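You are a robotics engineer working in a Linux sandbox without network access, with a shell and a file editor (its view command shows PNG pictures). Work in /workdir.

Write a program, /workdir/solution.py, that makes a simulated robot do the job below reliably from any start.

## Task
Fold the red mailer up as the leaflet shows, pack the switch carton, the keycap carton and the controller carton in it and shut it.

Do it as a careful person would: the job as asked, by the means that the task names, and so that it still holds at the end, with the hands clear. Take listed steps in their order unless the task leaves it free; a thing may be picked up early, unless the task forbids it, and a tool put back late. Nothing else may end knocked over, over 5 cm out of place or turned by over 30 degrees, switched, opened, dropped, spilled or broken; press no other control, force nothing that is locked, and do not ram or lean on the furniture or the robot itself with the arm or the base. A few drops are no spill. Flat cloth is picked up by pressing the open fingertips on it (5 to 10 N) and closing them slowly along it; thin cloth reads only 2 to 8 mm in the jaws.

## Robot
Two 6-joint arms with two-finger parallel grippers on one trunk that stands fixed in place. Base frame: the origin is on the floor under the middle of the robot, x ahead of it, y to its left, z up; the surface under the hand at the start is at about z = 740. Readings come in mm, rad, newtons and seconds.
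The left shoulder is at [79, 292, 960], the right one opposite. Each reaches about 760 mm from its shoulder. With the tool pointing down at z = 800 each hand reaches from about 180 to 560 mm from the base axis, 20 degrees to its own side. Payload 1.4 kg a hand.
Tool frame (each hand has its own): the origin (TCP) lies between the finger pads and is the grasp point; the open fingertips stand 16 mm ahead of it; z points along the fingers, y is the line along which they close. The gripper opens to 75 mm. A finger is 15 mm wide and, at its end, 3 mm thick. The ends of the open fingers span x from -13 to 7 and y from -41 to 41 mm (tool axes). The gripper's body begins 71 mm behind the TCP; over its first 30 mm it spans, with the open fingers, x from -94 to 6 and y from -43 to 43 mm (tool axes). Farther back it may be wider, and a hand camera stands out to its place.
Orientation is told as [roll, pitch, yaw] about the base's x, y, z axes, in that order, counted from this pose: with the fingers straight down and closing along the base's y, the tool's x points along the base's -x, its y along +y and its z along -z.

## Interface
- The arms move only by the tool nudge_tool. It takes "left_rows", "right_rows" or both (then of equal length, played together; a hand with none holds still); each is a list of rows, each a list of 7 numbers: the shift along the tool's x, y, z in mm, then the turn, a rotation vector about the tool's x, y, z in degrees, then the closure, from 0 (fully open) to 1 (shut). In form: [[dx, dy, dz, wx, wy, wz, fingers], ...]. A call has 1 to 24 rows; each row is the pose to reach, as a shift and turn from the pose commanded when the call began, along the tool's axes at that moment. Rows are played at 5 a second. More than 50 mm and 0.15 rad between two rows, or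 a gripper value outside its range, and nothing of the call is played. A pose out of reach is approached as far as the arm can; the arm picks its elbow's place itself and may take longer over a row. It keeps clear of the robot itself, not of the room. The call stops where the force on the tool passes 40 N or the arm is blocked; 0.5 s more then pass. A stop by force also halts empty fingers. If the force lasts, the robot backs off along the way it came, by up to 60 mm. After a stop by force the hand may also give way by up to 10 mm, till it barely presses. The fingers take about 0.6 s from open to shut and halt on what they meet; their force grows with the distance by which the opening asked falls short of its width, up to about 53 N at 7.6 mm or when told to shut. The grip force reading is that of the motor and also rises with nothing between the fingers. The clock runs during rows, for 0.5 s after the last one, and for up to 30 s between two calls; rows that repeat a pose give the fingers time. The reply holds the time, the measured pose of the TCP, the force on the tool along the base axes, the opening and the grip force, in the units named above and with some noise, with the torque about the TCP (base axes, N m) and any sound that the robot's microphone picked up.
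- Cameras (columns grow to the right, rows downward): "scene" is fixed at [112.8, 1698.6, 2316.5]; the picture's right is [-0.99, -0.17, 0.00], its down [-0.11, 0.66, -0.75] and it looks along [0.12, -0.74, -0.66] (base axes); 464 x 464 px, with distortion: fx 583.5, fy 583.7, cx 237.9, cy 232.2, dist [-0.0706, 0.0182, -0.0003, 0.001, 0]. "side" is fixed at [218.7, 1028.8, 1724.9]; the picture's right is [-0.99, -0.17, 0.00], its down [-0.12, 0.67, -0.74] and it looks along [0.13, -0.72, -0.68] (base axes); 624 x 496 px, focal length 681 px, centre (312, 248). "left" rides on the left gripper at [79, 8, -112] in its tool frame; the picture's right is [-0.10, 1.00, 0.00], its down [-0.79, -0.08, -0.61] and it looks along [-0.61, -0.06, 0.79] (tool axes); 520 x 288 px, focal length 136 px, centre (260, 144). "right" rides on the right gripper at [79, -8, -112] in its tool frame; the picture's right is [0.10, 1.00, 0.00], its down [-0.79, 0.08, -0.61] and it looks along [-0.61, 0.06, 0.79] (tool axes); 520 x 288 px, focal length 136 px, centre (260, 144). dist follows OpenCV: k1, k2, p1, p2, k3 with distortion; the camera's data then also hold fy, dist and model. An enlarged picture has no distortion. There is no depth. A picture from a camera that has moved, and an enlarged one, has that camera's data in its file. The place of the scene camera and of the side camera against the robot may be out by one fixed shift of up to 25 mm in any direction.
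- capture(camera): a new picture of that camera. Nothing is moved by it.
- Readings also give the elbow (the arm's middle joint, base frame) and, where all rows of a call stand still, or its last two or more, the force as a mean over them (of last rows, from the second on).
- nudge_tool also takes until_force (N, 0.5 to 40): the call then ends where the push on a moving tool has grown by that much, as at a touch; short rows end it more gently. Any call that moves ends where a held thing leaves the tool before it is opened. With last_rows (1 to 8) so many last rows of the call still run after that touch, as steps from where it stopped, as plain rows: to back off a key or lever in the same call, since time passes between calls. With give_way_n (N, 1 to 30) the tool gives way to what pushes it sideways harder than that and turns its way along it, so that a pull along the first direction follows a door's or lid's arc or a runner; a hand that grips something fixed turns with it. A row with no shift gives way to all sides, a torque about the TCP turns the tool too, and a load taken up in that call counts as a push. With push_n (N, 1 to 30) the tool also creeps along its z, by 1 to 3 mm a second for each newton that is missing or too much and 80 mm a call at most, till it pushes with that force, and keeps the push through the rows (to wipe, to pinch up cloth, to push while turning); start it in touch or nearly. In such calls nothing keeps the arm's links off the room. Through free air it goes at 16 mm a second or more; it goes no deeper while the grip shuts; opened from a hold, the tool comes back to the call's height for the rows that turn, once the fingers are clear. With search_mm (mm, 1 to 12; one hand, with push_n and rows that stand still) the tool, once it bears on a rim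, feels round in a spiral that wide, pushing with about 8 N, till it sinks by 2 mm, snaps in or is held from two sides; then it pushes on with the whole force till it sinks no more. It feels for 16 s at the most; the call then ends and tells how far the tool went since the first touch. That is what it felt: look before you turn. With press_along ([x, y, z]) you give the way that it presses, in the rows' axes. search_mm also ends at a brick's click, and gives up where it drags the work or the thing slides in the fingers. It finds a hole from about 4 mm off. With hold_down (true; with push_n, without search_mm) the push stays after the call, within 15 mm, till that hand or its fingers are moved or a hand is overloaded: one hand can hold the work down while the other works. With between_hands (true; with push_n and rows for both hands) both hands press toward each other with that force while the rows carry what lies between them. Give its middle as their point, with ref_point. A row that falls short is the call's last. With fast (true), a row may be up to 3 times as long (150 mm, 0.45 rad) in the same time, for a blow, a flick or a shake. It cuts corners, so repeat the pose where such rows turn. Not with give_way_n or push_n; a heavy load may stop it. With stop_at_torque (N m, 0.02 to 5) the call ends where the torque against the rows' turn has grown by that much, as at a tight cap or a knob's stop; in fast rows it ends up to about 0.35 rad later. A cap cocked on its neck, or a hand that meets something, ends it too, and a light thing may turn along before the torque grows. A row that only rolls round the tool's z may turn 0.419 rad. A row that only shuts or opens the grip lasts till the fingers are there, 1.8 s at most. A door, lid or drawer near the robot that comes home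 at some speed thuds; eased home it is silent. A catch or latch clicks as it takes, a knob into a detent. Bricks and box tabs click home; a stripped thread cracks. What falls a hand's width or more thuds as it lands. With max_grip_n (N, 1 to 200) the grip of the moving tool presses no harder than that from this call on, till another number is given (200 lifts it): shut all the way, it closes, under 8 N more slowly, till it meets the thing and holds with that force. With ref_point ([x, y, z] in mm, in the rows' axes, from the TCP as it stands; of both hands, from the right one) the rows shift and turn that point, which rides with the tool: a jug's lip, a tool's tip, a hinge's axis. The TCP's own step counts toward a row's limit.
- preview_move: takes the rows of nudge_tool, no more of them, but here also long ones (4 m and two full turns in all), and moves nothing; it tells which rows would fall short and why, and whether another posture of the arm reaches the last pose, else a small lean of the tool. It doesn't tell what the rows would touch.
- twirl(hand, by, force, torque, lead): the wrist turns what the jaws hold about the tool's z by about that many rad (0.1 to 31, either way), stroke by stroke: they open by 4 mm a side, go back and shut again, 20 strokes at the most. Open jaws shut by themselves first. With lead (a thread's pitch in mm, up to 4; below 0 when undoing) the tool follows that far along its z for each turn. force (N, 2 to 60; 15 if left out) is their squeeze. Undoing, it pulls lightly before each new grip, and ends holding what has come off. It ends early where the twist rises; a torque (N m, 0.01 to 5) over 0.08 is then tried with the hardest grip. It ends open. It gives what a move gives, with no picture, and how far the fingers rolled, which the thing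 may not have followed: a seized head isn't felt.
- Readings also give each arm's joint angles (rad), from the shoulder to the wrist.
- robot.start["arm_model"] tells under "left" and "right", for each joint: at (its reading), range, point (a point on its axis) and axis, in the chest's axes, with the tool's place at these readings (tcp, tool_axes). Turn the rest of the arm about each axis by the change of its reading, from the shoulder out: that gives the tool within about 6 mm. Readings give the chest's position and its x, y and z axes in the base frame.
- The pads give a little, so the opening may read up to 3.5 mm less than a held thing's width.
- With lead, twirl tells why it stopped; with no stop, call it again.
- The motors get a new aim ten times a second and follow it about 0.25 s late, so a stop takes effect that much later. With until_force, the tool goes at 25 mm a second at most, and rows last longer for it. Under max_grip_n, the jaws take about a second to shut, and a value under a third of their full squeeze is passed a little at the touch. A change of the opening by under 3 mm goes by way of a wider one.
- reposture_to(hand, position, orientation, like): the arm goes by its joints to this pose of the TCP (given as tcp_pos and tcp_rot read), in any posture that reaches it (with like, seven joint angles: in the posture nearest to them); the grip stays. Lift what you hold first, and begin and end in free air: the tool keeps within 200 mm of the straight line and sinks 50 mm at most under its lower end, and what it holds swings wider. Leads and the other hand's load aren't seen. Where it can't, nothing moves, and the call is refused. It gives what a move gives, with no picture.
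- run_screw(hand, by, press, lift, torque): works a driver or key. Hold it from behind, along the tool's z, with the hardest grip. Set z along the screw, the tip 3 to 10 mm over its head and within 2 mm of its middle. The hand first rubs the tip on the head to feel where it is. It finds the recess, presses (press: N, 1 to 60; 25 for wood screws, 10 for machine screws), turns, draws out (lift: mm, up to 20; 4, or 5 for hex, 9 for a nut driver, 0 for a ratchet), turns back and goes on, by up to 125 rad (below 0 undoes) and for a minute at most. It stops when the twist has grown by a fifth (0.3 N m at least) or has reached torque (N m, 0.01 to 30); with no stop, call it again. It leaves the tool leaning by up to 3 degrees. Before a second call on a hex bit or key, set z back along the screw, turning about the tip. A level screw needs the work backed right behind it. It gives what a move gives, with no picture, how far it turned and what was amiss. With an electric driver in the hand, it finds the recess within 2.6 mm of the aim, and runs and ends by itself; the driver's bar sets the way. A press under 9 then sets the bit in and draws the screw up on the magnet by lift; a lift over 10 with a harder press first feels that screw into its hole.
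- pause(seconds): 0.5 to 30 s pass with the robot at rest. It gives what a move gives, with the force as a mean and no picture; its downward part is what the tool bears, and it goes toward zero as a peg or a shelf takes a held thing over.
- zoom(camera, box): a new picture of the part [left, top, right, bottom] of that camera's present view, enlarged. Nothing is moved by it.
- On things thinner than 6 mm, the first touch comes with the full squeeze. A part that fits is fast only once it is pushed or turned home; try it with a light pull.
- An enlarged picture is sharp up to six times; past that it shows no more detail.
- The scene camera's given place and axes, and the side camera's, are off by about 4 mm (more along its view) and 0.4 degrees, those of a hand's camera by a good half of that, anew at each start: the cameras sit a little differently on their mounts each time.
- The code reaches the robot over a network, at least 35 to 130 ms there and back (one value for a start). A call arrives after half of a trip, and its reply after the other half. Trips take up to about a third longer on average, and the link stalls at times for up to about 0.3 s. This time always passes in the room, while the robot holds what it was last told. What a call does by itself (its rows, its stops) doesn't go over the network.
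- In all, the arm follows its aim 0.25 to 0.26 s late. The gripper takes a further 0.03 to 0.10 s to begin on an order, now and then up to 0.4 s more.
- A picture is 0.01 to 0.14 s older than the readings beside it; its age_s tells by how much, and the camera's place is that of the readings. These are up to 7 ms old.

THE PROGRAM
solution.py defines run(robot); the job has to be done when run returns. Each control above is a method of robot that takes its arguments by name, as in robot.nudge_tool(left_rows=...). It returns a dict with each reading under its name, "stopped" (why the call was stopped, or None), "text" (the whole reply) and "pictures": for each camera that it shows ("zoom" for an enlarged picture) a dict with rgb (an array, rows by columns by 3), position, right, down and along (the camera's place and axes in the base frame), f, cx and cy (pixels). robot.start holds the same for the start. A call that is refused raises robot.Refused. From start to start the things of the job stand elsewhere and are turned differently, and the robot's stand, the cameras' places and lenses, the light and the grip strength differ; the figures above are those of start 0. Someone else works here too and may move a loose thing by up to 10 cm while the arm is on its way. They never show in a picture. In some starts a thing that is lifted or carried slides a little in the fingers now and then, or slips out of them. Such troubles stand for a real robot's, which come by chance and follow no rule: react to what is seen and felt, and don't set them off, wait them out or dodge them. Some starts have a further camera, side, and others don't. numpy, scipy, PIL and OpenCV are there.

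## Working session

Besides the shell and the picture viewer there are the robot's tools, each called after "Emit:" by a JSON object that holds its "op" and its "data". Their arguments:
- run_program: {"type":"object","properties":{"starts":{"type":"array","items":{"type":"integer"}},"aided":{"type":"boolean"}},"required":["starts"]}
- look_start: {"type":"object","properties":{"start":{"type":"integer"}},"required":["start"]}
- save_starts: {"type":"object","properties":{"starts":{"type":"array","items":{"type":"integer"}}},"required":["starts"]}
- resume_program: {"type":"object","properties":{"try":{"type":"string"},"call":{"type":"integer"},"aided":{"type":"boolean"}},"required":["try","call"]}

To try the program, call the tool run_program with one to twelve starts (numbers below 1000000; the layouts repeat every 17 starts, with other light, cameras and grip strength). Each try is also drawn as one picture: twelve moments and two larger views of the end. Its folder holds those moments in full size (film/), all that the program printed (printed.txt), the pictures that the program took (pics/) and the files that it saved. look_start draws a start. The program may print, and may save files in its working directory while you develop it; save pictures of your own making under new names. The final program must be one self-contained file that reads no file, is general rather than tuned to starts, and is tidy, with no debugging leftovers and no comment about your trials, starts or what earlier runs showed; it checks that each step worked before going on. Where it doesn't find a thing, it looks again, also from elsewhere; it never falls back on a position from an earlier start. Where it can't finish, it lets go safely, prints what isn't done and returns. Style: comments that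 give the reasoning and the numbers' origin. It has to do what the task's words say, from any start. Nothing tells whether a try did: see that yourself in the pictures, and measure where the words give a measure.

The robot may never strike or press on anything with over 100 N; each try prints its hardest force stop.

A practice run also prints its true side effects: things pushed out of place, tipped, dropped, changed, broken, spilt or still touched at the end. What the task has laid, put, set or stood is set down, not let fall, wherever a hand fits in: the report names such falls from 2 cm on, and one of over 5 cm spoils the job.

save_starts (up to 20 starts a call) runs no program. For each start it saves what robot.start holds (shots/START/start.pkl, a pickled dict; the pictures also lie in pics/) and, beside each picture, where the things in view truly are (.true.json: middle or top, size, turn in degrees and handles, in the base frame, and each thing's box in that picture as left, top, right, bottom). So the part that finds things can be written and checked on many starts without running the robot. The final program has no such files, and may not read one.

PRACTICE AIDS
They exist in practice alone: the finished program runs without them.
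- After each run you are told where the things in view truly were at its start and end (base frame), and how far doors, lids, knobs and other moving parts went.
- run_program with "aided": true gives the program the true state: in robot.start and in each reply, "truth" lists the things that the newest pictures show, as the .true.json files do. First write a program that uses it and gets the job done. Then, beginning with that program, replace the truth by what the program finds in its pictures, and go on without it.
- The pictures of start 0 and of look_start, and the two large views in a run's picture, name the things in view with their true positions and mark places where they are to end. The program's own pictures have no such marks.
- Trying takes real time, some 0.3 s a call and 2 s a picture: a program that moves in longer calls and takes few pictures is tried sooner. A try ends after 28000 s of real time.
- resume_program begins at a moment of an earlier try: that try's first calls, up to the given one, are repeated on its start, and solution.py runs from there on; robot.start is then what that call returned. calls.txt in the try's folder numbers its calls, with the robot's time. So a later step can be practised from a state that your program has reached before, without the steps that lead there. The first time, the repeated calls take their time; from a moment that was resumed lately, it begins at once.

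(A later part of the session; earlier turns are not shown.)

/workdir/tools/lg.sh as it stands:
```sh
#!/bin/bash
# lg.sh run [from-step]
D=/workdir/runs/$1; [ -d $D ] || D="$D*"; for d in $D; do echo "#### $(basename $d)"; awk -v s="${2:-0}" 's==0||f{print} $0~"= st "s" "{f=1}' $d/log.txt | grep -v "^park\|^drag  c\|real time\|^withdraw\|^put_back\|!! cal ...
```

Emit:
{"op": "resume_program", "data": {"try": "080_start0", "call": 328, "aided": true}}

```text
start 0: the program ran to its end; ended at 646 s after 15 calls; force stops 0; side effects: none; picture: runs/081_start0/film.png
truly, at the start (base frame, mm): red mailer middle [309.0, 72.0, 741.0], turned -105.0 degrees; switch carton middle [330.0, 392.0, 749.0], turned 172.0 degrees; red mailer inside top [313.0, 71.0, 743.0], turned -105.0 degrees; keycap carton middle [537.0, -183.0, 748.0], turned -163.0 degrees; controller carton middle [434.0, -224.0, 748.0], turned -14.0 degrees; red mailer left outer wall middle [340.0, 190.0, 741.0], turned to -0.0 degrees (shut 90.0, open 0.0); red mailer left back ear middle [414.0, 160.0, 741.0], turned to 0.0 degrees (shut 90.0, open 0.0); red mailer left wall top middle [349.0, 222.0, 741.0], turned to -0.0 degrees (shut 90.0, open 0.0); red mailer left inner wall middle [357.0, 252.0, 741.0], turned to -0.0 degrees (shut 90.0, open 0.0); red mailer left front ear middle [261.0, 201.0, 741.0], turned to -0.0 degrees (shut 90.0, open 0.0); red mailer back wall middle [387.0, 51.0, 741.0], turned to -0.0 degrees (shut 90.0, open 0.0); red mailer left lid wing middle [490.0, 131.0, 741.0], turned to 0.0 degrees (shut 90.0, open 0.0); red mailer right wall top middle [270.0, -78.0, 741.0], turned to -0.0 degrees (shut 90.0, open 0.0); red mailer right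 outer wall middle [278.0, -47.0, 741.0], turned to -0.0 degrees (shut 90.0, open 0.0); red mailer right inner wall middle [262.0, -108.0, 741.0], turned to -0.0 degrees (shut 90.0, open 0.0); red mailer front wall middle [232.0, 92.0, 741.0], turned to 0.0 degrees (shut 90.0, open 0.0)
truly, at the end (base frame, mm): red mailer middle [418.0, -19.0, 741.0], turned -85.0 degrees; switch carton middle [448.0, 56.0, 752.0], turned 174.0 degrees; red mailer inside top [422.0, -19.0, 743.0], turned -85.0 degrees; keycap carton middle [439.0, -43.0, 751.0], turned -178.0 degrees; controller carton middle [441.0, 11.0, 751.0], turned 1.0 degrees; red mailer right inner wall middle [436.0, -204.0, 742.0], turned to 0.2 degrees (shut 90.0, open 0.0); red mailer left inner wall middle [401.0, 166.0, 742.0], turned to 0.3 degrees (shut 90.0, open 0.0); red mailer right wall top middle [433.0, -173.0, 742.0], turned to -0.2 degrees (shut 90.0, open 0.0); red mailer left wall top middle [404.0, 135.0, 742.0], turned to 0.2 degrees (shut 90.0, open 0.0); red mailer right outer wall middle [430.0, -141.0, 742.0], turned to 0.1 degrees (shut 90.0, open 0.0); red mailer right front ear middle [350.0, -138.0, 742.0], turned to 0.0 degrees (shut 90.0, open 0.0); red mailer left outer wall middle [407.0, 103.0, 742.0], turned to 0.1 degrees (shut 90.0, open 0.0); red mailer left back ear middle [486.0, 100.0, 742.0], turned to 0.1 degrees (shut 90.0, open 0.0); red mailer right back ear middle [508.0, -123.0, 742.0], turned to 0.1 degrees (shut 90.0, open 0.0); red mailer left front ear middle [329.0, 85.0, 742.0], turned to 0.0 degrees (shut 90.0, open 0.0); red mailer left lid wing middle [568.0, 99.0, 742.0], turned to 0.0 degrees (shut 90.0, open 0.0)
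truly, parts that move: red mailer left outer wall turns from 90 (shut) to 0 (open) degrees: -0 at the start, -0.1 to 0.2 on the way, 0.1 at the end; red mailer left back ear turns from 90 (shut) to 0 (open) degrees: 0 at the start, 0 to 0.1 on the way, 0.1 at the end; red mailer left wall top turns from 90 (shut) to 0 (open) degrees: -0 at the start, -0.5 to 0.7 on the way, 0.2 at the end; red mailer left inner wall turns from 90 (shut) to 0 (open) degrees: -0 at the start, -0 to 0.6 on the way, 0.3 at the end; red mailer left front ear turns from 90 (shut) to 0 (open) degrees: -0 at the start, -0 to 0.1 on the way, 0 at the end; red mailer back wall turns from 90 (shut) to 0 (open) degrees: -0 at the start, -0 to 0.2 on the way, 0 at the end; red mailer left lid wing turns from 90 (shut) to 0 (open) degrees: 0 at the start, 0 to 0 on the way, 0 at the end; red mailer right wall top turns from 90 (shut) to 0 (open) degrees: -0 at the start, -0.3 to -0 on the way, -0.2 at the end
```

```bash
cd /workdir; ls runs | tail -3; cat runs/081*/log.txt | cut -c1-260
```

```text
080_start7
080_start9
081_start0
    330 l [112.6, 65.4, 118.7] off [-0.4, -2.2, -2.2] w 45.0 rw=1 | 418 -19 y-85 t0
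    330 r [111.7, 65.1, 120.8] off [-1.3, -0.4, -0.3] w 45.2 rw=1 | 418 -19 y-85 t0
    332 l [111.8, 64.2, 120.5] off [-1.2, -3.4, -0.4] w 0.0 rw=1 | 418 -19 y-85 t0
    332 r [111.8, 64.0, 120.0] off [-1.2, -1.6, -1.1] w 0.0 rw=1 | 418 -19 y-85 t0
    334 l [107.0, 33.2, 108.9] off [5.0, -10.8, -14.9] w 0.0  | 418 -19 y-85 t0
    334 r [106.9, 35.2, 108.4] off [4.9, -8.8, -15.4] w 0.0  | 418 -19 y-85 t0
    336 l [132.9, 10.4, 151.5] off [-0.4, 0.3, -2.5] w 22.0  | 418 -19 y-85 t0
    336 r [133.9, 10.5, 153.7] off [0.7, 0.3, -0.2] w 21.6  | 418 -19 y-85 t0
fold_wings  c336 t637 
look  c343 t646 [1.351, 0.044] @409 -14 -84 err -9 5 1.2 | tuck=7/50? lt=11/0 li=-8/0
EXC Trouble('could not fold the wings') [('run', 1699), ('run', 1694), ('go_on', 1679), ('carry_out', 1672), ('carry_out', 1486)]
real time 65.31 cpu 26.55
```

```bash
cd /workdir; sed -n '326,331p' runs/080_start0/calls.txt; head -3 runs/081_start0/calls.txt; grep -n "!!" runs/080_start0/log.txt | head -5 | cut -c1-200; tools/lg.sh 080_start0 | head -14
```

```text
326 623.3 s nudge_tool
327 625.0 s nudge_tool
328 630.0 s nudge_tool
329 630.0 s capture
330 630.1 s capture
331 635.8 s nudge_tool
1 0.1 s capture
2 0.2 s capture
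3 3.7 s nudge_tool
40:  !! call 196 None ['heard: click']
44:  !! call 218 None ['heard: click']
78:  !! call 347 stopped in row 9 (left hand): the held thing left the tool; the commanded pose is now the measured one ['stopped in row 9 (left hand): the held thing left the tool; the commanded pose
#### 080_start0

calibrate  c29 err -11 4 1.0
survey  c32 s 316 399 (-14 7 2) k 529 -176 (-8 7 -11) c 571 -182 (137 42 -46)
pick switch c37 p0 w37.6 s 317 398 (-17 5 2) > c43 [0.001 @298 76 -104  [st1
pick keycap c48 p12 w39.1 k 533 -179 (-2 7 1) > c54 [0.001 @299 76 -104  [st2
survey  c60 c 433 -219 (-1 5 3)
pick controller c65 p0 w31.3 c 430 -221 (-5 4 1) > c71 [0.001 @298 76 -104  [st3 > c77 [0.002 @286 -11 -90 
lift_back  c89  > c92 [0.001 @279 -7 -92 back=76/78? lid=3/1? [st4 > c98 [0.007 @423 -0 -90 back=69/78?
start_front  c107  > c114 [0.004 @449 10 -99 front=25/27? back=69/70? rw=6/5 [st5 > c120 [0.006 @426 1 -90 
raise_front  c125  > c132 [0.006 @426 1 -90 front=82/84? back=69/70? [st6
raise_back  c137  > c144 [0.007 @426 0 -90 front=83/84? back=80/81? [st7
fold_ears right c154  > c161 [0.005 @426 1 -90 front=78/78? back=68/69? rfe=86/88 rbe=80/81 [st8
fold_ears left c171  > c178 [0.007 @424 -2 -90 front=78/79? back=70/70? lfe=88/82 lbe=83/81? [st9 <196 click>
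```

Emit:
{"op": "run_program", "data": {"starts": [3,4,5,6,8,10], "aided": true}}

```text
start 3: the program ran to its end; ended at 742 s after 367 calls; force stops 1, the hardest at 42 N; side effects: none; picture: runs/082_start3/film.png
truly, at the start (base frame, mm): red mailer middle [313.0, 25.0, 741.0], turned -89.0 degrees; switch carton middle [493.0, 246.0, 749.0], turned -125.0 degrees; red mailer inside top [317.0, 25.0, 743.0], turned -89.0 degrees; keycap carton middle [352.0, -318.0, 748.0], turned -103.0 degrees; controller carton middle [471.0, -212.0, 748.0], turned -173.0 degrees; red mailer right inner wall middle [317.0, -161.0, 741.0], turned to -0.0 degrees (shut 90.0, open 0.0); red mailer right wall top middle [316.0, -130.0, 741.0], turned to -0.0 degrees (shut 90.0, open 0.0); red mailer right outer wall middle [316.0, -97.0, 741.0], turned to -0.0 degrees (shut 90.0, open 0.0); red mailer right back ear middle [394.0, -85.0, 741.0], turned to 0.0 degrees (shut 90.0, open 0.0); red mailer right front ear middle [236.0, -89.0, 741.0], turned to -0.0 degrees (shut 90.0, open 0.0); red mailer left front ear middle [231.0, 135.0, 741.0], turned to -0.0 degrees (shut 90.0, open 0.0); red mailer front wall middle [232.0, 23.0, 741.0], turned to 0.0 degrees (shut 90.0, open 0.0); red mailer right lid wing middle [475.0, -74.0, 741.0], turned to 0.0 degrees (shut 90.0, open 0.0); red mailer left outer wall middle [309.0, 147.0, 741.0], turned to -0.0 degrees (shut 90.0, open 0.0); red mailer left wall top middle [309.0, 180.0, 741.0], turned to -0.0 degrees (shut 90.0, open 0.0); red mailer left inner wall middle [308.0, 211.0, 741.0], turned to -0.0 degrees (shut 90.0, open 0.0)
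truly, at the end (base frame, mm): red mailer middle [218.0, 48.0, 741.0], turned -90.0 degrees; switch carton middle [221.0, 100.0, 752.0], turned 179.0 degrees; red mailer inside top [222.0, 48.0, 743.0], turned -90.0 degrees; keycap carton middle [224.0, 0.0, 751.0], turned -178.0 degrees; controller carton middle [222.0, 52.0, 751.0], turned -179.0 degrees; red mailer left lid wing middle [255.0, 142.0, 850.0], turned to 54.5 degrees (shut 90.0, open 0.0); red mailer right lid wing middle [255.0, -46.0, 850.0], turned to 54.7 degrees (shut 90.0, open 0.0); red mailer left wall top middle [218.0, 138.0, 800.0], turned to 80.7 degrees (shut 90.0, open 0.0); red mailer right wall top middle [218.0, -42.0, 800.0], turned to 82.2 degrees (shut 90.0, open 0.0); red mailer left back ear middle [248.0, 138.0, 770.0], turned to 89.4 degrees (shut 90.0, open 0.0); red mailer right back ear middle [248.0, -42.0, 770.0], turned to 89.4 degrees (shut 90.0, open 0.0); red mailer left outer wall middle [218.0, 141.0, 771.0], turned to 89.6 degrees (shut 90.0, open 0.0); red mailer right outer wall middle [218.0, -46.0, 771.0], turned to 89.5 degrees (shut 90.0, open 0.0); red mailer left inner wall middle [218.0, 134.0, 772.0], turned to 98.5 degrees (shut 90.0, open 0.0); red mailer right inner wall middle [218.0, -39.0, 772.0], turned to 97.0 degrees (shut 90.0, open 0.0); red mailer left front ear middle [187.0, 138.0, 771.0], turned to 89.4 degrees (shut 90.0, open 0.0)
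truly, parts that move: red mailer right inner wall turns from 90 (shut) to 0 (open) degrees: -0 at the start, -4.5 to 111.3 on the way, 97 at the end; red mailer right wall top turns from 90 (shut) to 0 (open) degrees: -0 at the start, -4.4 to 94.5 on the way, 82.2 at the end; red mailer right outer wall turns from 90 (shut) to 0 (open) degrees: -0 at the start, -0 to 91 on the way, 89.5 at the end; red mailer right back ear turns from 90 (shut) to 0 (open) degrees: 0 at the start, -7.2 to 144.2 on the way, 89.4 at the end; red mailer right front ear turns from 90 (shut) to 0 (open) degrees: -0 at the start, -12.8 to 152.5 on the way, 89.4 at the end; red mailer left front ear turns from 90 (shut) to 0 (open) degrees: -0 at the start, -12.8 to 150.9 on the way, 89.4 at the end; red mailer front wall turns from 90 (shut) to 0 (open) degrees: 0 at the start, 0 to 140.9 on the way, 85 at the end; red mailer right lid wing turns from 90 (shut) to 0 (open) degrees: 0 at the start, 0 to 101.5 on the way, 54.7 at the end
While trying to roll the right side wall: stopped in row 3 (right hand): the force on the tool passed its limit at 42 N (the readings are from after the stop); the commanded pose is now the measured one
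While trying to lead the wings in: a pose is out of reach
While trying to lead the wings in: a pose is out of reach
Stopped: could not lead the wings in. Not done: lead the wings in; shut the lid

start 4: the program ran to its end; ended at 170 s after 118 calls; force stops 0; side effects: none; picture: runs/082_start4/film.png
truly, at the start (base frame, mm): red mailer middle [339.0, -17.0, 741.0], turned -67.0 degrees; switch carton middle [428.0, 232.0, 749.0], turned -150.0 degrees; red mailer inside top [343.0, -16.0, 743.0], turned -67.0 degrees; keycap carton middle [439.0, -286.0, 748.0], turned 158.0 degrees; controller carton middle [204.0, -381.0, 748.0], turned 86.0 degrees; red mailer left outer wall middle [291.0, 95.0, 741.0], turned to -0.0 degrees (shut 90.0, open 0.0); red mailer left front ear middle [222.0, 55.0, 741.0], turned to -0.0 degrees (shut 90.0, open 0.0); red mailer left wall top middle [278.0, 125.0, 741.0], turned to -0.0 degrees (shut 90.0, open 0.0); red mailer right front ear middle [311.0, -152.0, 741.0], turned to -0.0 degrees (shut 90.0, open 0.0); red mailer right inner wall middle [413.0, -189.0, 741.0], turned to -0.0 degrees (shut 90.0, open 0.0); red mailer right wall top middle [400.0, -160.0, 741.0], turned to -0.0 degrees (shut 90.0, open 0.0); red mailer front wall middle [266.0, -49.0, 741.0], turned to 0.0 degrees (shut 90.0, open 0.0); red mailer left inner wall middle [266.0, 154.0, 741.0], turned to -0.0 degrees (shut 90.0, open 0.0); red mailer right outer wall middle [388.0, -130.0, 741.0], turned to -0.0 degrees (shut 90.0, open 0.0); red mailer left back ear middle [368.0, 117.0, 741.0], turned to 0.0 degrees (shut 90.0, open 0.0); red mailer back wall middle [414.0, 15.0, 741.0], turned to -0.0 degrees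 (shut 90.0, open 0.0)
truly, at the end (base frame, mm): red mailer middle [339.0, -17.0, 741.0], turned -67.0 degrees; switch carton middle [485.0, 369.0, 749.0], turned 179.0 degrees; red mailer inside top [343.0, -16.0, 743.0], turned -67.0 degrees; keycap carton middle [475.0, -378.0, 748.0], turned 179.0 degrees; controller carton middle [204.0, -381.0, 748.0], turned 86.0 degrees; red mailer left inner wall middle [266.0, 154.0, 741.0], turned to -0.0 degrees (shut 90.0, open 0.0); red mailer left wall top middle [278.0, 125.0, 741.0], turned to -0.0 degrees (shut 90.0, open 0.0); red mailer right front ear middle [311.0, -152.0, 741.0], turned to -0.0 degrees (shut 90.0, open 0.0); red mailer left back ear middle [368.0, 117.0, 741.0], turned to 0.0 degrees (shut 90.0, open 0.0); red mailer right inner wall middle [413.0, -189.0, 741.0], turned to -0.0 degrees (shut 90.0, open 0.0); red mailer left outer wall middle [291.0, 95.0, 741.0], turned to -0.0 degrees (shut 90.0, open 0.0); red mailer right wall top middle [400.0, -160.0, 741.0], turned to -0.0 degrees (shut 90.0, open 0.0); red mailer right outer wall middle [388.0, -130.0, 741.0], turned to -0.0 degrees (shut 90.0, open 0.0); red mailer left lid wing middle [446.0, 140.0, 741.0], turned to 0.0 degrees (shut 90.0, open 0.0); red mailer left front ear middle [222.0, 55.0, 741.0], turned to -0.0 degrees (shut 90.0, open 0.0); red mailer front wall middle [266.0, -49.0, 741.0], turned to 0.0 degrees (shut 90.0, open 0.0)
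truly, parts that move: red mailer left outer wall turns from 90 (shut) to 0 (open) degrees: -0 at the start, -0 to -0 on the way, -0 at the end; red mailer left front ear turns from 90 (shut) to 0 (open) degrees: -0 at the start, -0 to -0 on the way, -0 at the end; red mailer left wall top turns from 90 (shut) to 0 (open) degrees: -0 at the start, -0 to -0 on the way, -0 at the end; red mailer right front ear turns from 90 (shut) to 0 (open) degrees: -0 at the start, -0 to -0 on the way, -0 at the end; red mailer right inner wall turns from 90 (shut) to 0 (open) degrees: -0 at the start, -0 to -0 on the way, -0 at the end; red mailer right wall top turns from 90 (shut) to 0 (open) degrees: -0 at the start, -0 to -0 on the way, -0 at the end; red mailer front wall turns from 90 (shut) to 0 (open) degrees: 0 at the start, 0 to 0 on the way, 0 at the end; red mailer left inner wall turns from 90 (shut) to 0 (open) degrees: -0 at the start, -0 to -0 on the way, -0 at the end
While trying to put the controller carton aside: a hand fell short of its pose
While trying to put the controller carton aside: a hand fell short of its pose
While trying to put the controller carton aside: a hand fell short of its pose
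While trying to put the controller carton aside: stopped in row 24 (right hand): the arm was blocked (arm near the robot's body); the commanded pose is now the measured one
Stopped: could not put the controller carton aside. Not done: put the controller carton aside; lift the back wall; lift the front wall; raise the front wall; raise the back wall; fold the right ears in; fold the left ears in; roll the right side wall; roll the left side wall; pack the switch carton; pack the keycap carton; pack the controller carton; fold the tuck; fold the wings; lead the wings in; shut the lid

start 5: the program ran to its end; ended at 742 s after 370 calls; force stops 0; side effects: none; picture: runs/082_start5/film.png
truly, at the start (base frame, mm): red mailer middle [402.0, -94.0, 741.0], turned -83.0 degrees; switch carton middle [464.0, 201.0, 749.0], turned 40.0 degrees; red mailer inside top [406.0, -93.0, 743.0], turned -83.0 degrees; keycap carton middle [483.0, -429.0, 748.0], turned 98.0 degrees; controller carton middle [359.0, -440.0, 748.0], turned 160.0 degrees; red mailer left front ear middle [310.0, 8.0, 741.0], turned to -0.0 degrees (shut 90.0, open 0.0); red mailer right front ear middle [338.0, -215.0, 741.0], turned to -0.0 degrees (shut 90.0, open 0.0); red mailer left outer wall middle [387.0, 28.0, 741.0], turned to -0.0 degrees (shut 90.0, open 0.0); red mailer left wall top middle [383.0, 60.0, 741.0], turned to -0.0 degrees (shut 90.0, open 0.0); red mailer front wall middle [323.0, -104.0, 741.0], turned to 0.0 degrees (shut 90.0, open 0.0); red mailer left inner wall middle [379.0, 91.0, 741.0], turned to -0.0 degrees (shut 90.0, open 0.0); red mailer right wall top middle [422.0, -247.0, 741.0], turned to -0.0 degrees (shut 90.0, open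 0.0); red mailer right inner wall middle [426.0, -279.0, 741.0], turned to -0.0 degrees (shut 90.0, open 0.0); red mailer right outer wall middle [418.0, -215.0, 741.0], turned to -0.0 degrees (shut 90.0, open 0.0); red mailer left back ear middle [467.0, 28.0, 741.0], turned to 0.0 degrees (shut 90.0, open 0.0); red mailer right back ear middle [495.0, -195.0, 741.0], turned to 0.0 degrees (shut 90.0, open 0.0)
truly, at the end (base frame, mm): red mailer middle [442.0, 1.0, 741.0], turned -89.0 degrees; switch carton middle [443.0, 53.0, 752.0], turned -1.0 degrees; red mailer inside top [446.0, 1.0, 743.0], turned -89.0 degrees; keycap carton middle [438.0, -49.0, 751.0], turned -178.0 degrees; controller carton middle [373.0, -375.0, 748.0], turned -179.0 degrees; red mailer left lid wing middle [494.0, 105.0, 850.0], turned to 1.1 degrees (shut 90.0, open 0.0); red mailer right lid wing middle [496.0, -101.0, 850.0], turned to 3.1 degrees (shut 90.0, open 0.0); red mailer left wall top middle [441.0, 91.0, 800.0], turned to 80.1 degrees (shut 90.0, open 0.0); red mailer right wall top middle [443.0, -89.0, 800.0], turned to 80.3 degrees (shut 90.0, open 0.0); red mailer left front ear middle [409.0, 91.0, 771.0], turned to 89.4 degrees (shut 90.0, open 0.0); red mailer left outer wall middle [441.0, 95.0, 771.0], turned to 89.6 degrees (shut 90.0, open 0.0); red mailer right front ear middle [411.0, -89.0, 771.0], turned to 89.4 degrees (shut 90.0, open 0.0); red mailer right outer wall middle [443.0, -92.0, 771.0], turned to 89.6 degrees (shut 90.0, open 0.0); red mailer left inner wall middle [441.0, 87.0, 772.0], turned to 99.0 degrees (shut 90.0, open 0.0); red mailer right inner wall middle [443.0, -85.0, 772.0], turned to 98.8 degrees (shut 90.0, open 0.0);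 red mailer left back ear middle [470.0, 91.0, 770.0], turned to 89.4 degrees (shut 90.0, open 0.0)
truly, parts that move: red mailer left front ear turns from 90 (shut) to 0 (open) degrees: -0 at the start, -12.7 to 147.1 on the way, 89.4 at the end; red mailer right front ear turns from 90 (shut) to 0 (open) degrees: -0 at the start, -12.7 to 153.9 on the way, 89.4 at the end; red mailer left outer wall turns from 90 (shut) to 0 (open) degrees: -0 at the start, -0.1 to 90.4 on the way, 89.6 at the end; red mailer left wall top turns from 90 (shut) to 0 (open) degrees: -0 at the start, -0.2 to 94 on the way, 80.1 at the end; red mailer front wall turns from 90 (shut) to 0 (open) degrees: 0 at the start, 0 to 140.9 on the way, 84.4 at the end; red mailer left inner wall turns from 90 (shut) to 0 (open) degrees: -0 at the start, -0 to 105.4 on the way, 99 at the end; red mailer right wall top turns from 90 (shut) to 0 (open) degrees: -0 at the start, -11.2 to 93.2 on the way, 80.3 at the end; red mailer right inner wall turns from 90 (shut) to 0 (open) degrees: -0 at the start, -5.3 to 111.4 on the way, 98.8 at the end
While trying to pack the switch carton: stopped in row 1 (left hand): the held thing left the tool; the commanded pose is now the measured one
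While putting the switch carton back: the switch carton slipped out
While trying to fold the tuck: a pose is out of reach
While trying to fold the tuck: a pose is out of reach
While trying to fold the tuck: a pose is out of reach
While trying to fold the tuck: a pose is out of reach
Stopped: could not fold the tuck. Not done: fold the tuck; fold the wings; lead the wings in; shut the lid

start 6: the program ran to its end; ended at 751 s after 373 calls; force stops 0; side effects: none; picture: runs/082_start6/film.png
truly, at the start (base frame, mm): red mailer middle [267.0, -15.0, 741.0], turned -90.0 degrees; switch carton middle [481.0, 258.0, 749.0], turned 28.0 degrees; red mailer inside top [271.0, -15.0, 743.0], turned -90.0 degrees; keycap carton middle [305.0, -359.0, 748.0], turned 104.0 degrees; controller carton middle [474.0, -413.0, 748.0], turned -112.0 degrees; red mailer left outer wall middle [268.0, 107.0, 741.0], turned to -0.0 degrees (shut 90.0, open 0.0); red mailer left front ear middle [189.0, 97.0, 741.0], turned to -0.0 degrees (shut 90.0, open 0.0); red mailer left wall top middle [268.0, 139.0, 741.0], turned to -0.0 degrees (shut 90.0, open 0.0); red mailer left back ear middle [347.0, 97.0, 741.0], turned to 0.0 degrees (shut 90.0, open 0.0); red mailer front wall middle [187.0, -15.0, 741.0], turned to 0.0 degrees (shut 90.0, open 0.0); red mailer back wall middle [348.0, -16.0, 741.0], turned to -0.0 degrees (shut 90.0, open 0.0); red mailer left inner wall middle [268.0, 171.0, 741.0], turned to -0.0 degrees (shut 90.0, open 0.0); red mailer right inner wall middle [267.0, -202.0, 741.0], turned to -0.0 degrees (shut 90.0, open 0.0); red mailer right wall top middle [267.0, -170.0, 741.0], turned to -0.0 degrees (shut 90.0, open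 0.0); red mailer left lid wing middle [428.0, 87.0, 741.0], turned to 0.0 degrees (shut 90.0, open 0.0); red mailer right outer wall middle [267.0, -138.0, 741.0], turned to -0.0 degrees (shut 90.0, open 0.0)
truly, at the end (base frame, mm): red mailer middle [218.0, 29.0, 741.0], turned -90.0 degrees; switch carton middle [222.0, 84.0, 752.0], turned 0.0 degrees; red mailer inside top [222.0, 29.0, 743.0], turned -90.0 degrees; keycap carton middle [220.0, -20.0, 751.0], turned -179.0 degrees; controller carton middle [474.0, -372.0, 748.0], turned 180.0 degrees; red mailer left lid wing middle [254.0, 123.0, 850.0], turned to 56.5 degrees (shut 90.0, open 0.0); red mailer right lid wing middle [255.0, -65.0, 850.0], turned to 54.4 degrees (shut 90.0, open 0.0); red mailer left wall top middle [218.0, 119.0, 800.0], turned to 82.5 degrees (shut 90.0, open 0.0); red mailer right wall top middle [218.0, -61.0, 800.0], turned to 83.0 degrees (shut 90.0, open 0.0); red mailer left back ear middle [247.0, 119.0, 769.0], turned to 89.4 degrees (shut 90.0, open 0.0); red mailer right back ear middle [247.0, -61.0, 769.0], turned to 89.4 degrees (shut 90.0, open 0.0); red mailer left outer wall middle [218.0, 122.0, 771.0], turned to 89.5 degrees (shut 90.0, open 0.0); red mailer right outer wall middle [218.0, -65.0, 771.0], turned to 89.5 degrees (shut 90.0, open 0.0); red mailer left inner wall middle [218.0, 115.0, 772.0], turned to 96.8 degrees (shut 90.0, open 0.0); red mailer right inner wall middle [218.0, -58.0, 772.0], turned to 96.2 degrees (shut 90.0, open 0.0); red mailer left front ear middle [186.0, 119.0, 771.0], turned to 89.4 degrees (shut 90.0, open 0.0)
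truly, parts that move: red mailer left outer wall turns from 90 (shut) to 0 (open) degrees: -0 at the start, -0.1 to 90.4 on the way, 89.5 at the end; red mailer left front ear turns from 90 (shut) to 0 (open) degrees: -0 at the start, -12.8 to 148.1 on the way, 89.4 at the end; red mailer left wall top turns from 90 (shut) to 0 (open) degrees: -0 at the start, -0.2 to 95.9 on the way, 82.5 at the end; red mailer left back ear turns from 90 (shut) to 0 (open) degrees: 0 at the start, -6.7 to 140.4 on the way, 89.4 at the end; red mailer front wall turns from 90 (shut) to 0 (open) degrees: 0 at the start, 0 to 141 on the way, 85.5 at the end; red mailer back wall turns from 90 (shut) to 0 (open) degrees: -0 at the start, -0 to 90.8 on the way, 89 at the end; red mailer left inner wall turns from 90 (shut) to 0 (open) degrees: -0 at the start, -0 to 110.5 on the way, 96.8 at the end; red mailer right inner wall turns from 90 (shut) to 0 (open) degrees: -0 at the start, -9.8 to 111.2 on the way, 96.2 at the end
While trying to lead the wings in: a pose is out of reach
While trying to lead the wings in: a pose is out of reach
Stopped: could not lead the wings in. Not done: lead the wings in; shut the lid

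start 8: the program ran to its end; ended at 606 s after 312 calls; force stops 1, the hardest at 40 N; side effects: none; picture: runs/082_start8/film.png
truly, at the start (base frame, mm): red mailer middle [336.0, 47.0, 741.0], turned -117.0 degrees; switch carton middle [546.0, 211.0, 749.0], turned -101.0 degrees; red mailer inside top [340.0, 45.0, 743.0], turned -117.0 degrees; keycap carton middle [482.0, -353.0, 748.0], turned -162.0 degrees; controller carton middle [521.0, -196.0, 748.0], turned 172.0 degrees; red mailer right lid wing middle [433.0, -117.0, 741.0], turned to 0.0 degrees (shut 90.0, open 0.0); red mailer right back ear middle [356.0, -89.0, 741.0], turned to 0.0 degrees (shut 90.0, open 0.0); red mailer right inner wall middle [253.0, -120.0, 741.0], turned to -0.0 degrees (shut 90.0, open 0.0); red mailer right wall top middle [267.0, -92.0, 741.0], turned to -0.0 degrees (shut 90.0, open 0.0); red mailer front wall middle [265.0, 83.0, 741.0], turned to 0.0 degrees (shut 90.0, open 0.0); red mailer right outer wall middle [281.0, -63.0, 741.0], turned to -0.0 degrees (shut 90.0, open 0.0); red mailer left front ear middle [316.0, 183.0, 741.0], turned to -0.0 degrees (shut 90.0, open 0.0); red mailer right front ear middle [215.0, -18.0, 741.0], turned to -0.0 degrees (shut 90.0, open 0.0); red mailer left outer wall middle [392.0, 156.0, 741.0], turned to -0.0 degrees (shut 90.0, open 0.0); red mailer lid middle [479.0, -25.0, 741.0], turned to -0.0 degrees (shut 90.0, open 0.0); red mailer left wall top middle [406.0, 185.0, 741.0], turned to -0.0 degrees (shut 90.0, open 0.0)
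truly, at the end (base frame, mm): red mailer middle [455.0, -1.0, 741.0], turned -85.0 degrees; switch carton middle [497.0, 374.0, 749.0], turned -180.0 degrees; red mailer inside top [459.0, 0.0, 743.0], turned -85.0 degrees; keycap carton middle [499.0, -372.0, 748.0], turned -180.0 degrees; controller carton middle [387.0, -373.0, 748.0], turned -180.0 degrees; red mailer right wall top middle [466.0, -131.0, 790.0], turned to 16.5 degrees (shut 90.0, open 0.0); red mailer right inner wall middle [464.0, -110.0, 811.0], turned to 72.6 degrees (shut 90.0, open 0.0); red mailer left lid wing middle [515.0, 108.0, 848.0], turned to 0.1 degrees (shut 90.0, open 0.0); red mailer left inner wall middle [440.0, 185.0, 742.0], turned to -0.0 degrees (shut 90.0, open 0.0); red mailer right lid wing middle [530.0, -98.0, 849.0], turned to 5.6 degrees (shut 90.0, open 0.0); red mailer left wall top middle [443.0, 154.0, 742.0], turned to 0.5 degrees (shut 90.0, open 0.0); red mailer right outer wall middle [464.0, -112.0, 764.0], turned to 51.8 degrees (shut 90.0, open 0.0); red mailer right front ear middle [422.0, -96.0, 775.0], turned to 84.4 degrees (shut 90.0, open 0.0); red mailer left front ear middle [407.0, 88.0, 775.0], turned to 84.6 degrees (shut 90.0, open 0.0); red mailer left outer wall middle [445.0, 121.0, 742.0], turned to 0.0 degrees (shut 90.0, open 0.0); red mailer left back ear middle [482.0, 95.0, 772.0], turned to 81.9 degrees (shut 90.0, open 0.0)
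truly, parts that move: red mailer right lid wing turns from 90 (shut) to 0 (open) degrees: 0 at the start, 0 to 16.9 on the way, 5.6 at the end; red mailer right back ear turns from 90 (shut) to 0 (open) degrees: 0 at the start, -6.6 to 142.3 on the way, 81.9 at the end; red mailer right inner wall turns from 90 (shut) to 0 (open) degrees: -0 at the start, -2.3 to 123.6 on the way, 72.6 at the end; red mailer right wall top turns from 90 (shut) to 0 (open) degrees: -0 at the start, -2.7 to 64.6 on the way, 16.5 at the end; red mailer front wall turns from 90 (shut) to 0 (open) degrees: 0 at the start, 0 to 105.1 on the way, 68.9 at the end; red mailer right outer wall turns from 90 (shut) to 0 (open) degrees: -0 at the start, -0 to 91.4 on the way, 51.8 at the end; red mailer left front ear turns from 90 (shut) to 0 (open) degrees: -0 at the start, -0 to 146.8 on the way, 84.6 at the end; red mailer right front ear turns from 90 (shut) to 0 (open) degrees: -0 at the start, -0 to 146.6 on the way, 84.4 at the end
While trying to raise the front wall: stopped in row 15 (left hand): the arm was blocked (hand on something outside); the commanded pose is now the measured one
While trying to roll the right side wall: stopped in row 3 (right hand): the arm was blocked; the commanded pose is now the measured one
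While trying to roll the right side wall: stopped in row 3 (right hand): the arm was blocked; the commanded pose is now the measured one
While trying to roll the right side wall: stopped in row 3 (right hand): the force on the tool passed its limit at 40 N (the readings are from after the stop); the commanded pose is now the measured one
Stopped: could not roll the right side wall. Not done: roll the right side wall; roll the left side wall; pack the switch carton; pack the keycap carton; pack the controller carton; fold the tuck; fold the wings; lead the wings in; shut the lid

start 10: the program ran to its end; ended at 736 s after 380 calls; force stops 0; side effects: none; picture: runs/082_start10/film.png
truly, at the start (base frame, mm): red mailer middle [297.0, -37.0, 741.0], turned -95.0 degrees; switch carton middle [447.0, 299.0, 749.0], turned 53.0 degrees; red mailer inside top [301.0, -38.0, 743.0], turned -95.0 degrees; keycap carton middle [494.0, -269.0, 748.0], turned 56.0 degrees; controller carton middle [220.0, -316.0, 748.0], turned 38.0 degrees; red mailer left wall top middle [311.0, 117.0, 741.0], turned to -0.0 degrees (shut 90.0, open 0.0); red mailer left outer wall middle [308.0, 85.0, 741.0], turned to -0.0 degrees (shut 90.0, open 0.0); red mailer left inner wall middle [314.0, 148.0, 741.0], turned to -0.0 degrees (shut 90.0, open 0.0); red mailer left back ear middle [386.0, 67.0, 741.0], turned to 0.0 degrees (shut 90.0, open 0.0); red mailer left front ear middle [229.0, 82.0, 741.0], turned to -0.0 degrees (shut 90.0, open 0.0); red mailer left lid wing middle [465.0, 50.0, 741.0], turned to 0.0 degrees (shut 90.0, open 0.0); red mailer back wall middle [377.0, -45.0, 741.0], turned to -0.0 degrees (shut 90.0, open 0.0); red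 mailer right outer wall middle [285.0, -159.0, 741.0], turned to -0.0 degrees (shut 90.0, open 0.0); red mailer right wall top middle [282.0, -192.0, 741.0], turned to -0.0 degrees (shut 90.0, open 0.0); red mailer front wall middle [217.0, -30.0, 741.0], turned to 0.0 degrees (shut 90.0, open 0.0); red mailer right inner wall middle [279.0, -223.0, 741.0], turned to -0.0 degrees (shut 90.0, open 0.0)
truly, at the end (base frame, mm): red mailer middle [214.0, 40.0, 741.0], turned -91.0 degrees; switch carton middle [213.0, 97.0, 752.0], turned -3.0 degrees; red mailer inside top [218.0, 40.0, 743.0], turned -91.0 degrees; keycap carton middle [216.0, -9.0, 751.0], turned -1.0 degrees; controller carton middle [209.0, 43.0, 751.0], turned 0.0 degrees; red mailer left lid wing middle [249.0, 137.0, 849.0], turned to 42.4 degrees (shut 90.0, open 0.0); red mailer left wall top middle [216.0, 130.0, 800.0], turned to 79.4 degrees (shut 90.0, open 0.0); red mailer right lid wing middle [247.0, -58.0, 849.0], turned to 42.0 degrees (shut 90.0, open 0.0); red mailer left back ear middle [244.0, 130.0, 769.0], turned to 89.5 degrees (shut 90.0, open 0.0); red mailer left outer wall middle [216.0, 133.0, 771.0], turned to 89.6 degrees (shut 90.0, open 0.0); red mailer left inner wall middle [216.0, 126.0, 773.0], turned to 99.8 degrees (shut 90.0, open 0.0); red mailer left front ear middle [187.0, 131.0, 769.0], turned to 89.5 degrees (shut 90.0, open 0.0); red mailer tuck flap middle [240.0, 40.0, 915.0], turned to 48.7 degrees (shut 90.0, open 0.0); red mailer right wall top middle [213.0, -50.0, 800.0], turned to 83.1 degrees (shut 90.0, open 0.0); red mailer lid middle [262.0, 39.0, 849.0], turned to 1.5 degrees (shut 90.0, open 0.0); red mailer right back ear middle [241.0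, -51.0, 769.0], turned to 89.5 degrees (shut 90.0, open 0.0)
truly, parts that move: red mailer left wall top turns from 90 (shut) to 0 (open) degrees: -0 at the start, -0.2 to 90.7 on the way, 79.4 at the end; red mailer left outer wall turns from 90 (shut) to 0 (open) degrees: -0 at the start, -0.1 to 90.4 on the way, 89.6 at the end; red mailer left inner wall turns from 90 (shut) to 0 (open) degrees: -0 at the start, -0.1 to 110.6 on the way, 99.8 at the end; red mailer left back ear turns from 90 (shut) to 0 (open) degrees: 0 at the start, -6.4 to 140.5 on the way, 89.5 at the end; red mailer left front ear turns from 90 (shut) to 0 (open) degrees: -0 at the start, -9.2 to 147.9 on the way, 89.5 at the end; red mailer left lid wing turns from 90 (shut) to 0 (open) degrees: 0 at the start, -1.5 to 50.4 on the way, 42.4 at the end; red mailer back wall turns from 90 (shut) to 0 (open) degrees: -0 at the start, -0 to 91.3 on the way, 91.3 at the end; red mailer right outer wall turns from 90 (shut) to 0 (open) degrees: -0 at the start, -0 to 90.4 on the way, 89.6 at the end
While trying to lead the wings in: a pose is out of reach
While trying to lead the wings in: a pose is out of reach
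Stopped: the mailer does not look as expected. Not done: lead the wings in; shut the lid
```

```bash
cd /workdir; for s in 3 6 10; do echo "#### $s"; awk '/= st 14/{f=1} f' runs/082_start$s/log.txt | cut -c1-230 | head -24; done
```

```text
#### 3
   = st 14 call 288
fold_tuck  c296 t611 
look  c299 t616 [0.03] @431 4 -91 err 7 -1 0.0 | tuck=50/50? rt=73/82 rw=5/4
   = st 15 call 297
fold_wings  c303 t633 
look  c306 t636 [0.055] @434 5 -91 err 7 -0 -0.0 | tuck=49/50? lw=44/42 rt=73/82 rw=46/42
   = st 16 call 304
    308 l [71.6, 14.7, 126.0] off [-10.1, -1.8, 7.5] w 0.1 lbe=89 li=98 lw=42 lo=90 lt=81 rbe=89 ri=97 rw=42 rt=82 tuck=49 | 374 3 y-95 t0
    308 r [70.6, 13.5, 126.5] off [-11.2, -3.1, 8.0] w 0.0 lbe=89 li=98 lw=42 lo=90 lt=81 rbe=89 ri=97 rw=42 rt=82 tuck=49 | 374 3 y-95 t0
    310 l [70.7, -15.5, 89.9] off [-8.5, -2.3, 4.9] w 0.1 lbe=89 li=98 lw=44 lo=90 lt=81 rbe=89 ri=97 rw=42 ro=90 rt=82 | 344 2 y-96 t0
    310 r [70.5, -15.8, 90.5] off [-8.8, -2.6, 5.5] w 0.0 lbe=89 li=98 lw=44 lo=90 lt=81 rbe=89 ri=97 rw=42 ro=90 rt=82 | 344 2 y-96 t0
    312 l [155.9, -13.7, 108.0] off [-0.0, -0.3, -0.1] w 0.1 lbe=89 lfe=89 li=98 lw=42 lo=90 lt=81 rbe=89 ri=97 rw=42 ro=90 rt=82 | 343 2 y-96 t0
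    312 r [157.1, -13.4, 108.2] off [1.2, -0.0, 0.1] w 0.0 lbe=89 lfe=89 li=98 lw=42 lo=90 lt=81 rbe=89 ri=97 rw=42 ro=90 rt=82 | 343 2 y-96 t0
lead_wings_in  c312 t646 
look  c315 t649 [0.019] @348 1 -96 err 5 -1 -0.1 | tuck=48/49? lw=40/42 rt=73/82 rw=45/42
    317 l [73.7, 14.9, 125.7] off [-8.1, -1.2, 7.2] w 0.1 lbe=89 li=98 lw=42 lo=90 lt=81 rbe=89 ri=97 rw=42 rt=82 tuck=49 | 292 5 y-98 t0
    317 r [73.7, 16.9, 129.1] off [-8.1, 0.8, 10.7] w 0.0 lbe=89 li=98 lw=42 lo=90 lt=81 rbe=89 ri=97 rw=42 rt=82 tuck=49 | 292 5 y-98 t0
    319 l [72.3, -14.6, 89.6] off [-7.0, -1.4, 4.6] w 0.1 lbe=89 li=98 lw=42 lo=90 lt=81 lid=-1 rbe=89 ri=97 rw=42 ro=90 rt=82 | 261 6 y-99 t0
    319 r [71.7, -12.1, 93.1] off [-7.6, 1.1, 8.1] w 0.0 lbe=89 li=98 lw=42 lo=90 lt=81 lid=-1 rbe=89 ri=97 rw=42 ro=90 rt=82 | 261 6 y-99 t0
    321 l [156.4, -13.3, 109.0] off [0.5, 0.1, 0.8] w 0.1 lbe=89 lfe=89 li=98 lw=42 lo=90 lt=81 rbe=89 ri=97 rw=42 ro=90 rt=82 | 260 6 y-99 t0
    321 r [156.3, -12.0, 109.0] off [0.4, 1.4, 0.8] w 0.0 lbe=89 lfe=89 li=98 lw=42 lo=90 lt=81 rbe=89 ri=97 rw=42 ro=90 rt=82 | 260 6 y-99 t0
lead_wings_in  c321 t661 
look  c324 t663 [0.016] @264 7 -99 err 4 1 -0.2 | tuck=48/49? lw=41/42 rt=73/82 rw=41/42
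    326 l [76.3, 15.9, 127.1] off [-5.5, -0.0, 8.7] w 0.1 lbe=89 li=98 lw=42 lt=81 lid=2 rbe=89 ri=97 rw=48 ro=90 rt=82 tuck=49 | 218 23 y-90 t0
#### 6
#### 10
   = st 14 call 292
fold_tuck  c300 t572 
look  c303 t577 [0.009] @430 0 -88 err 5 12 2.1 | tuck=49/49? rt=71/83
   = st 15 call 301
fold_wings  c307 t592 
look  c310 t595 [0.016] @433 2 -88 err 5 14 1.6 | tuck=49/49? lw=44/42 rt=71/83 rw=42/42
   = st 16 call 308
    312 l [73.0, 16.0, 127.4] off [-8.8, -1.0, 8.9] w 0.2 lbe=89 li=100 lw=42 lo=90 lt=79 lid=2 rbe=89 ri=96 rw=42 rt=83 tuck=49 | 371 -10 y-95 t0
    312 r [70.9, 14.3, 126.0] off [-10.9, -2.8, 7.5] w 0.0 lbe=89 li=100 lw=42 lo=90 lt=79 lid=2 rbe=89 ri=96 rw=42 rt=83 tuck=49 | 371 -10 y-95 t0
    314 l [72.8, -14.6, 91.4] off [-6.4, -1.4, 6.4] w 0.2 lbe=89 li=100 lw=45 lo=90 lt=79 lid=2 rbe=89 ri=96 rw=42 ro=90 rt=83 | 341 -11 y-96 t0
    314 r [71.0, -17.1, 90.5] off [-8.3, -3.9, 5.5] w 0.0 lbe=89 li=100 lw=45 lo=90 lt=79 lid=2 rbe=89 ri=96 rw=42 ro=90 rt=83 | 341 -11 y-96 t0
    316 l [155.0, -14.2, 108.5] off [-0.9, -0.8, 0.3] w 0.2 lbe=89 lfe=89 li=100 lw=42 lo=90 lt=79 rbe=89 ri=96 rw=42 ro=90 rt=83 | 340 -11 y-96 t0
    316 r [158.3, -12.4, 107.3] off [2.4, 1.0, -0.8] w 0.0 lbe=89 lfe=89 li=100 lw=42 lo=90 lt=79 rbe=89 ri=96 rw=42 ro=90 rt=83 | 340 -11 y-96 t0
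lead_wings_in  c316 t603 
look  c323 t611 [0.169, 0.101] @341 -1 -94 err 1 10 2.4 | front=94/84? lid=4/2? tuck=47/49? lw=38/42 rt=72/83 rw=41/42
    325 l [75.2, 17.0, 127.1] off [-6.6, 0.2, 8.6] w 0.2 lbe=89 li=100 lw=43 lo=90 lt=79 lid=2 rbe=89 ri=96 rw=42 rt=83 tuck=49 | 282 -6 y-100 t0
    325 r [72.6, 16.3, 128.9] off [-9.1, -0.5, 10.4] w 0.0 lbe=89 li=100 lw=43 lo=90 lt=79 lid=2 rbe=89 ri=96 rw=42 rt=83 tuck=49 | 282 -6 y-100 t0
    327 l [73.1, -14.0, 91.6] off [-6.1, -0.8, 6.6] w 0.2 lbe=89 li=100 lw=44 lo=90 lt=79 lid=2 rbe=89 ri=96 rw=42 ro=90 rt=83 | 252 -6 y-100 t0
    327 r [72.4, -12.8, 92.5] off [-6.8, 0.4, 7.5] w 0.0 lbe=89 li=100 lw=44 lo=90 lt=79 lid=2 rbe=89 ri=96 rw=42 ro=90 rt=83 | 252 -6 y-100 t0
    329 l [157.5, -14.5, 108.6] off [1.6, -1.2, 0.4] w 0.2 lbe=89 lfe=89 li=100 lw=42 lo=90 lt=79 rbe=89 ri=96 rw=42 ro=90 rt=83 | 251 -6 y-100 t0
    329 r [156.5, -11.7, 110.0] off [0.6, 1.6, 1.9] w 0.0 lbe=89 lfe=89 li=100 lw=42 lo=90 lt=79 rbe=89 ri=96 rw=42 ro=90 rt=83 | 251 -6 y-100 t0
lead_wings_in  c329 t638 
look  c336 t645 [0.12, 0.059] @254 1 -98 err 3 7 2.1 | tuck=48/49? lfe=81/89 lbe=82/89 lw=40/42 rt=73/83 rfe=82/89? rw=41/42
    338 l [84.1, 21.9, 119.0] off [2.4, 5.4, 0.6] w 0.2 lbe=90 li=100 lw=43 lo=90 lt=79 lid=7 rbe=90 ri=96 rw=45 rt=83 tuck=49 | 230 -1 y-98 t0
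```

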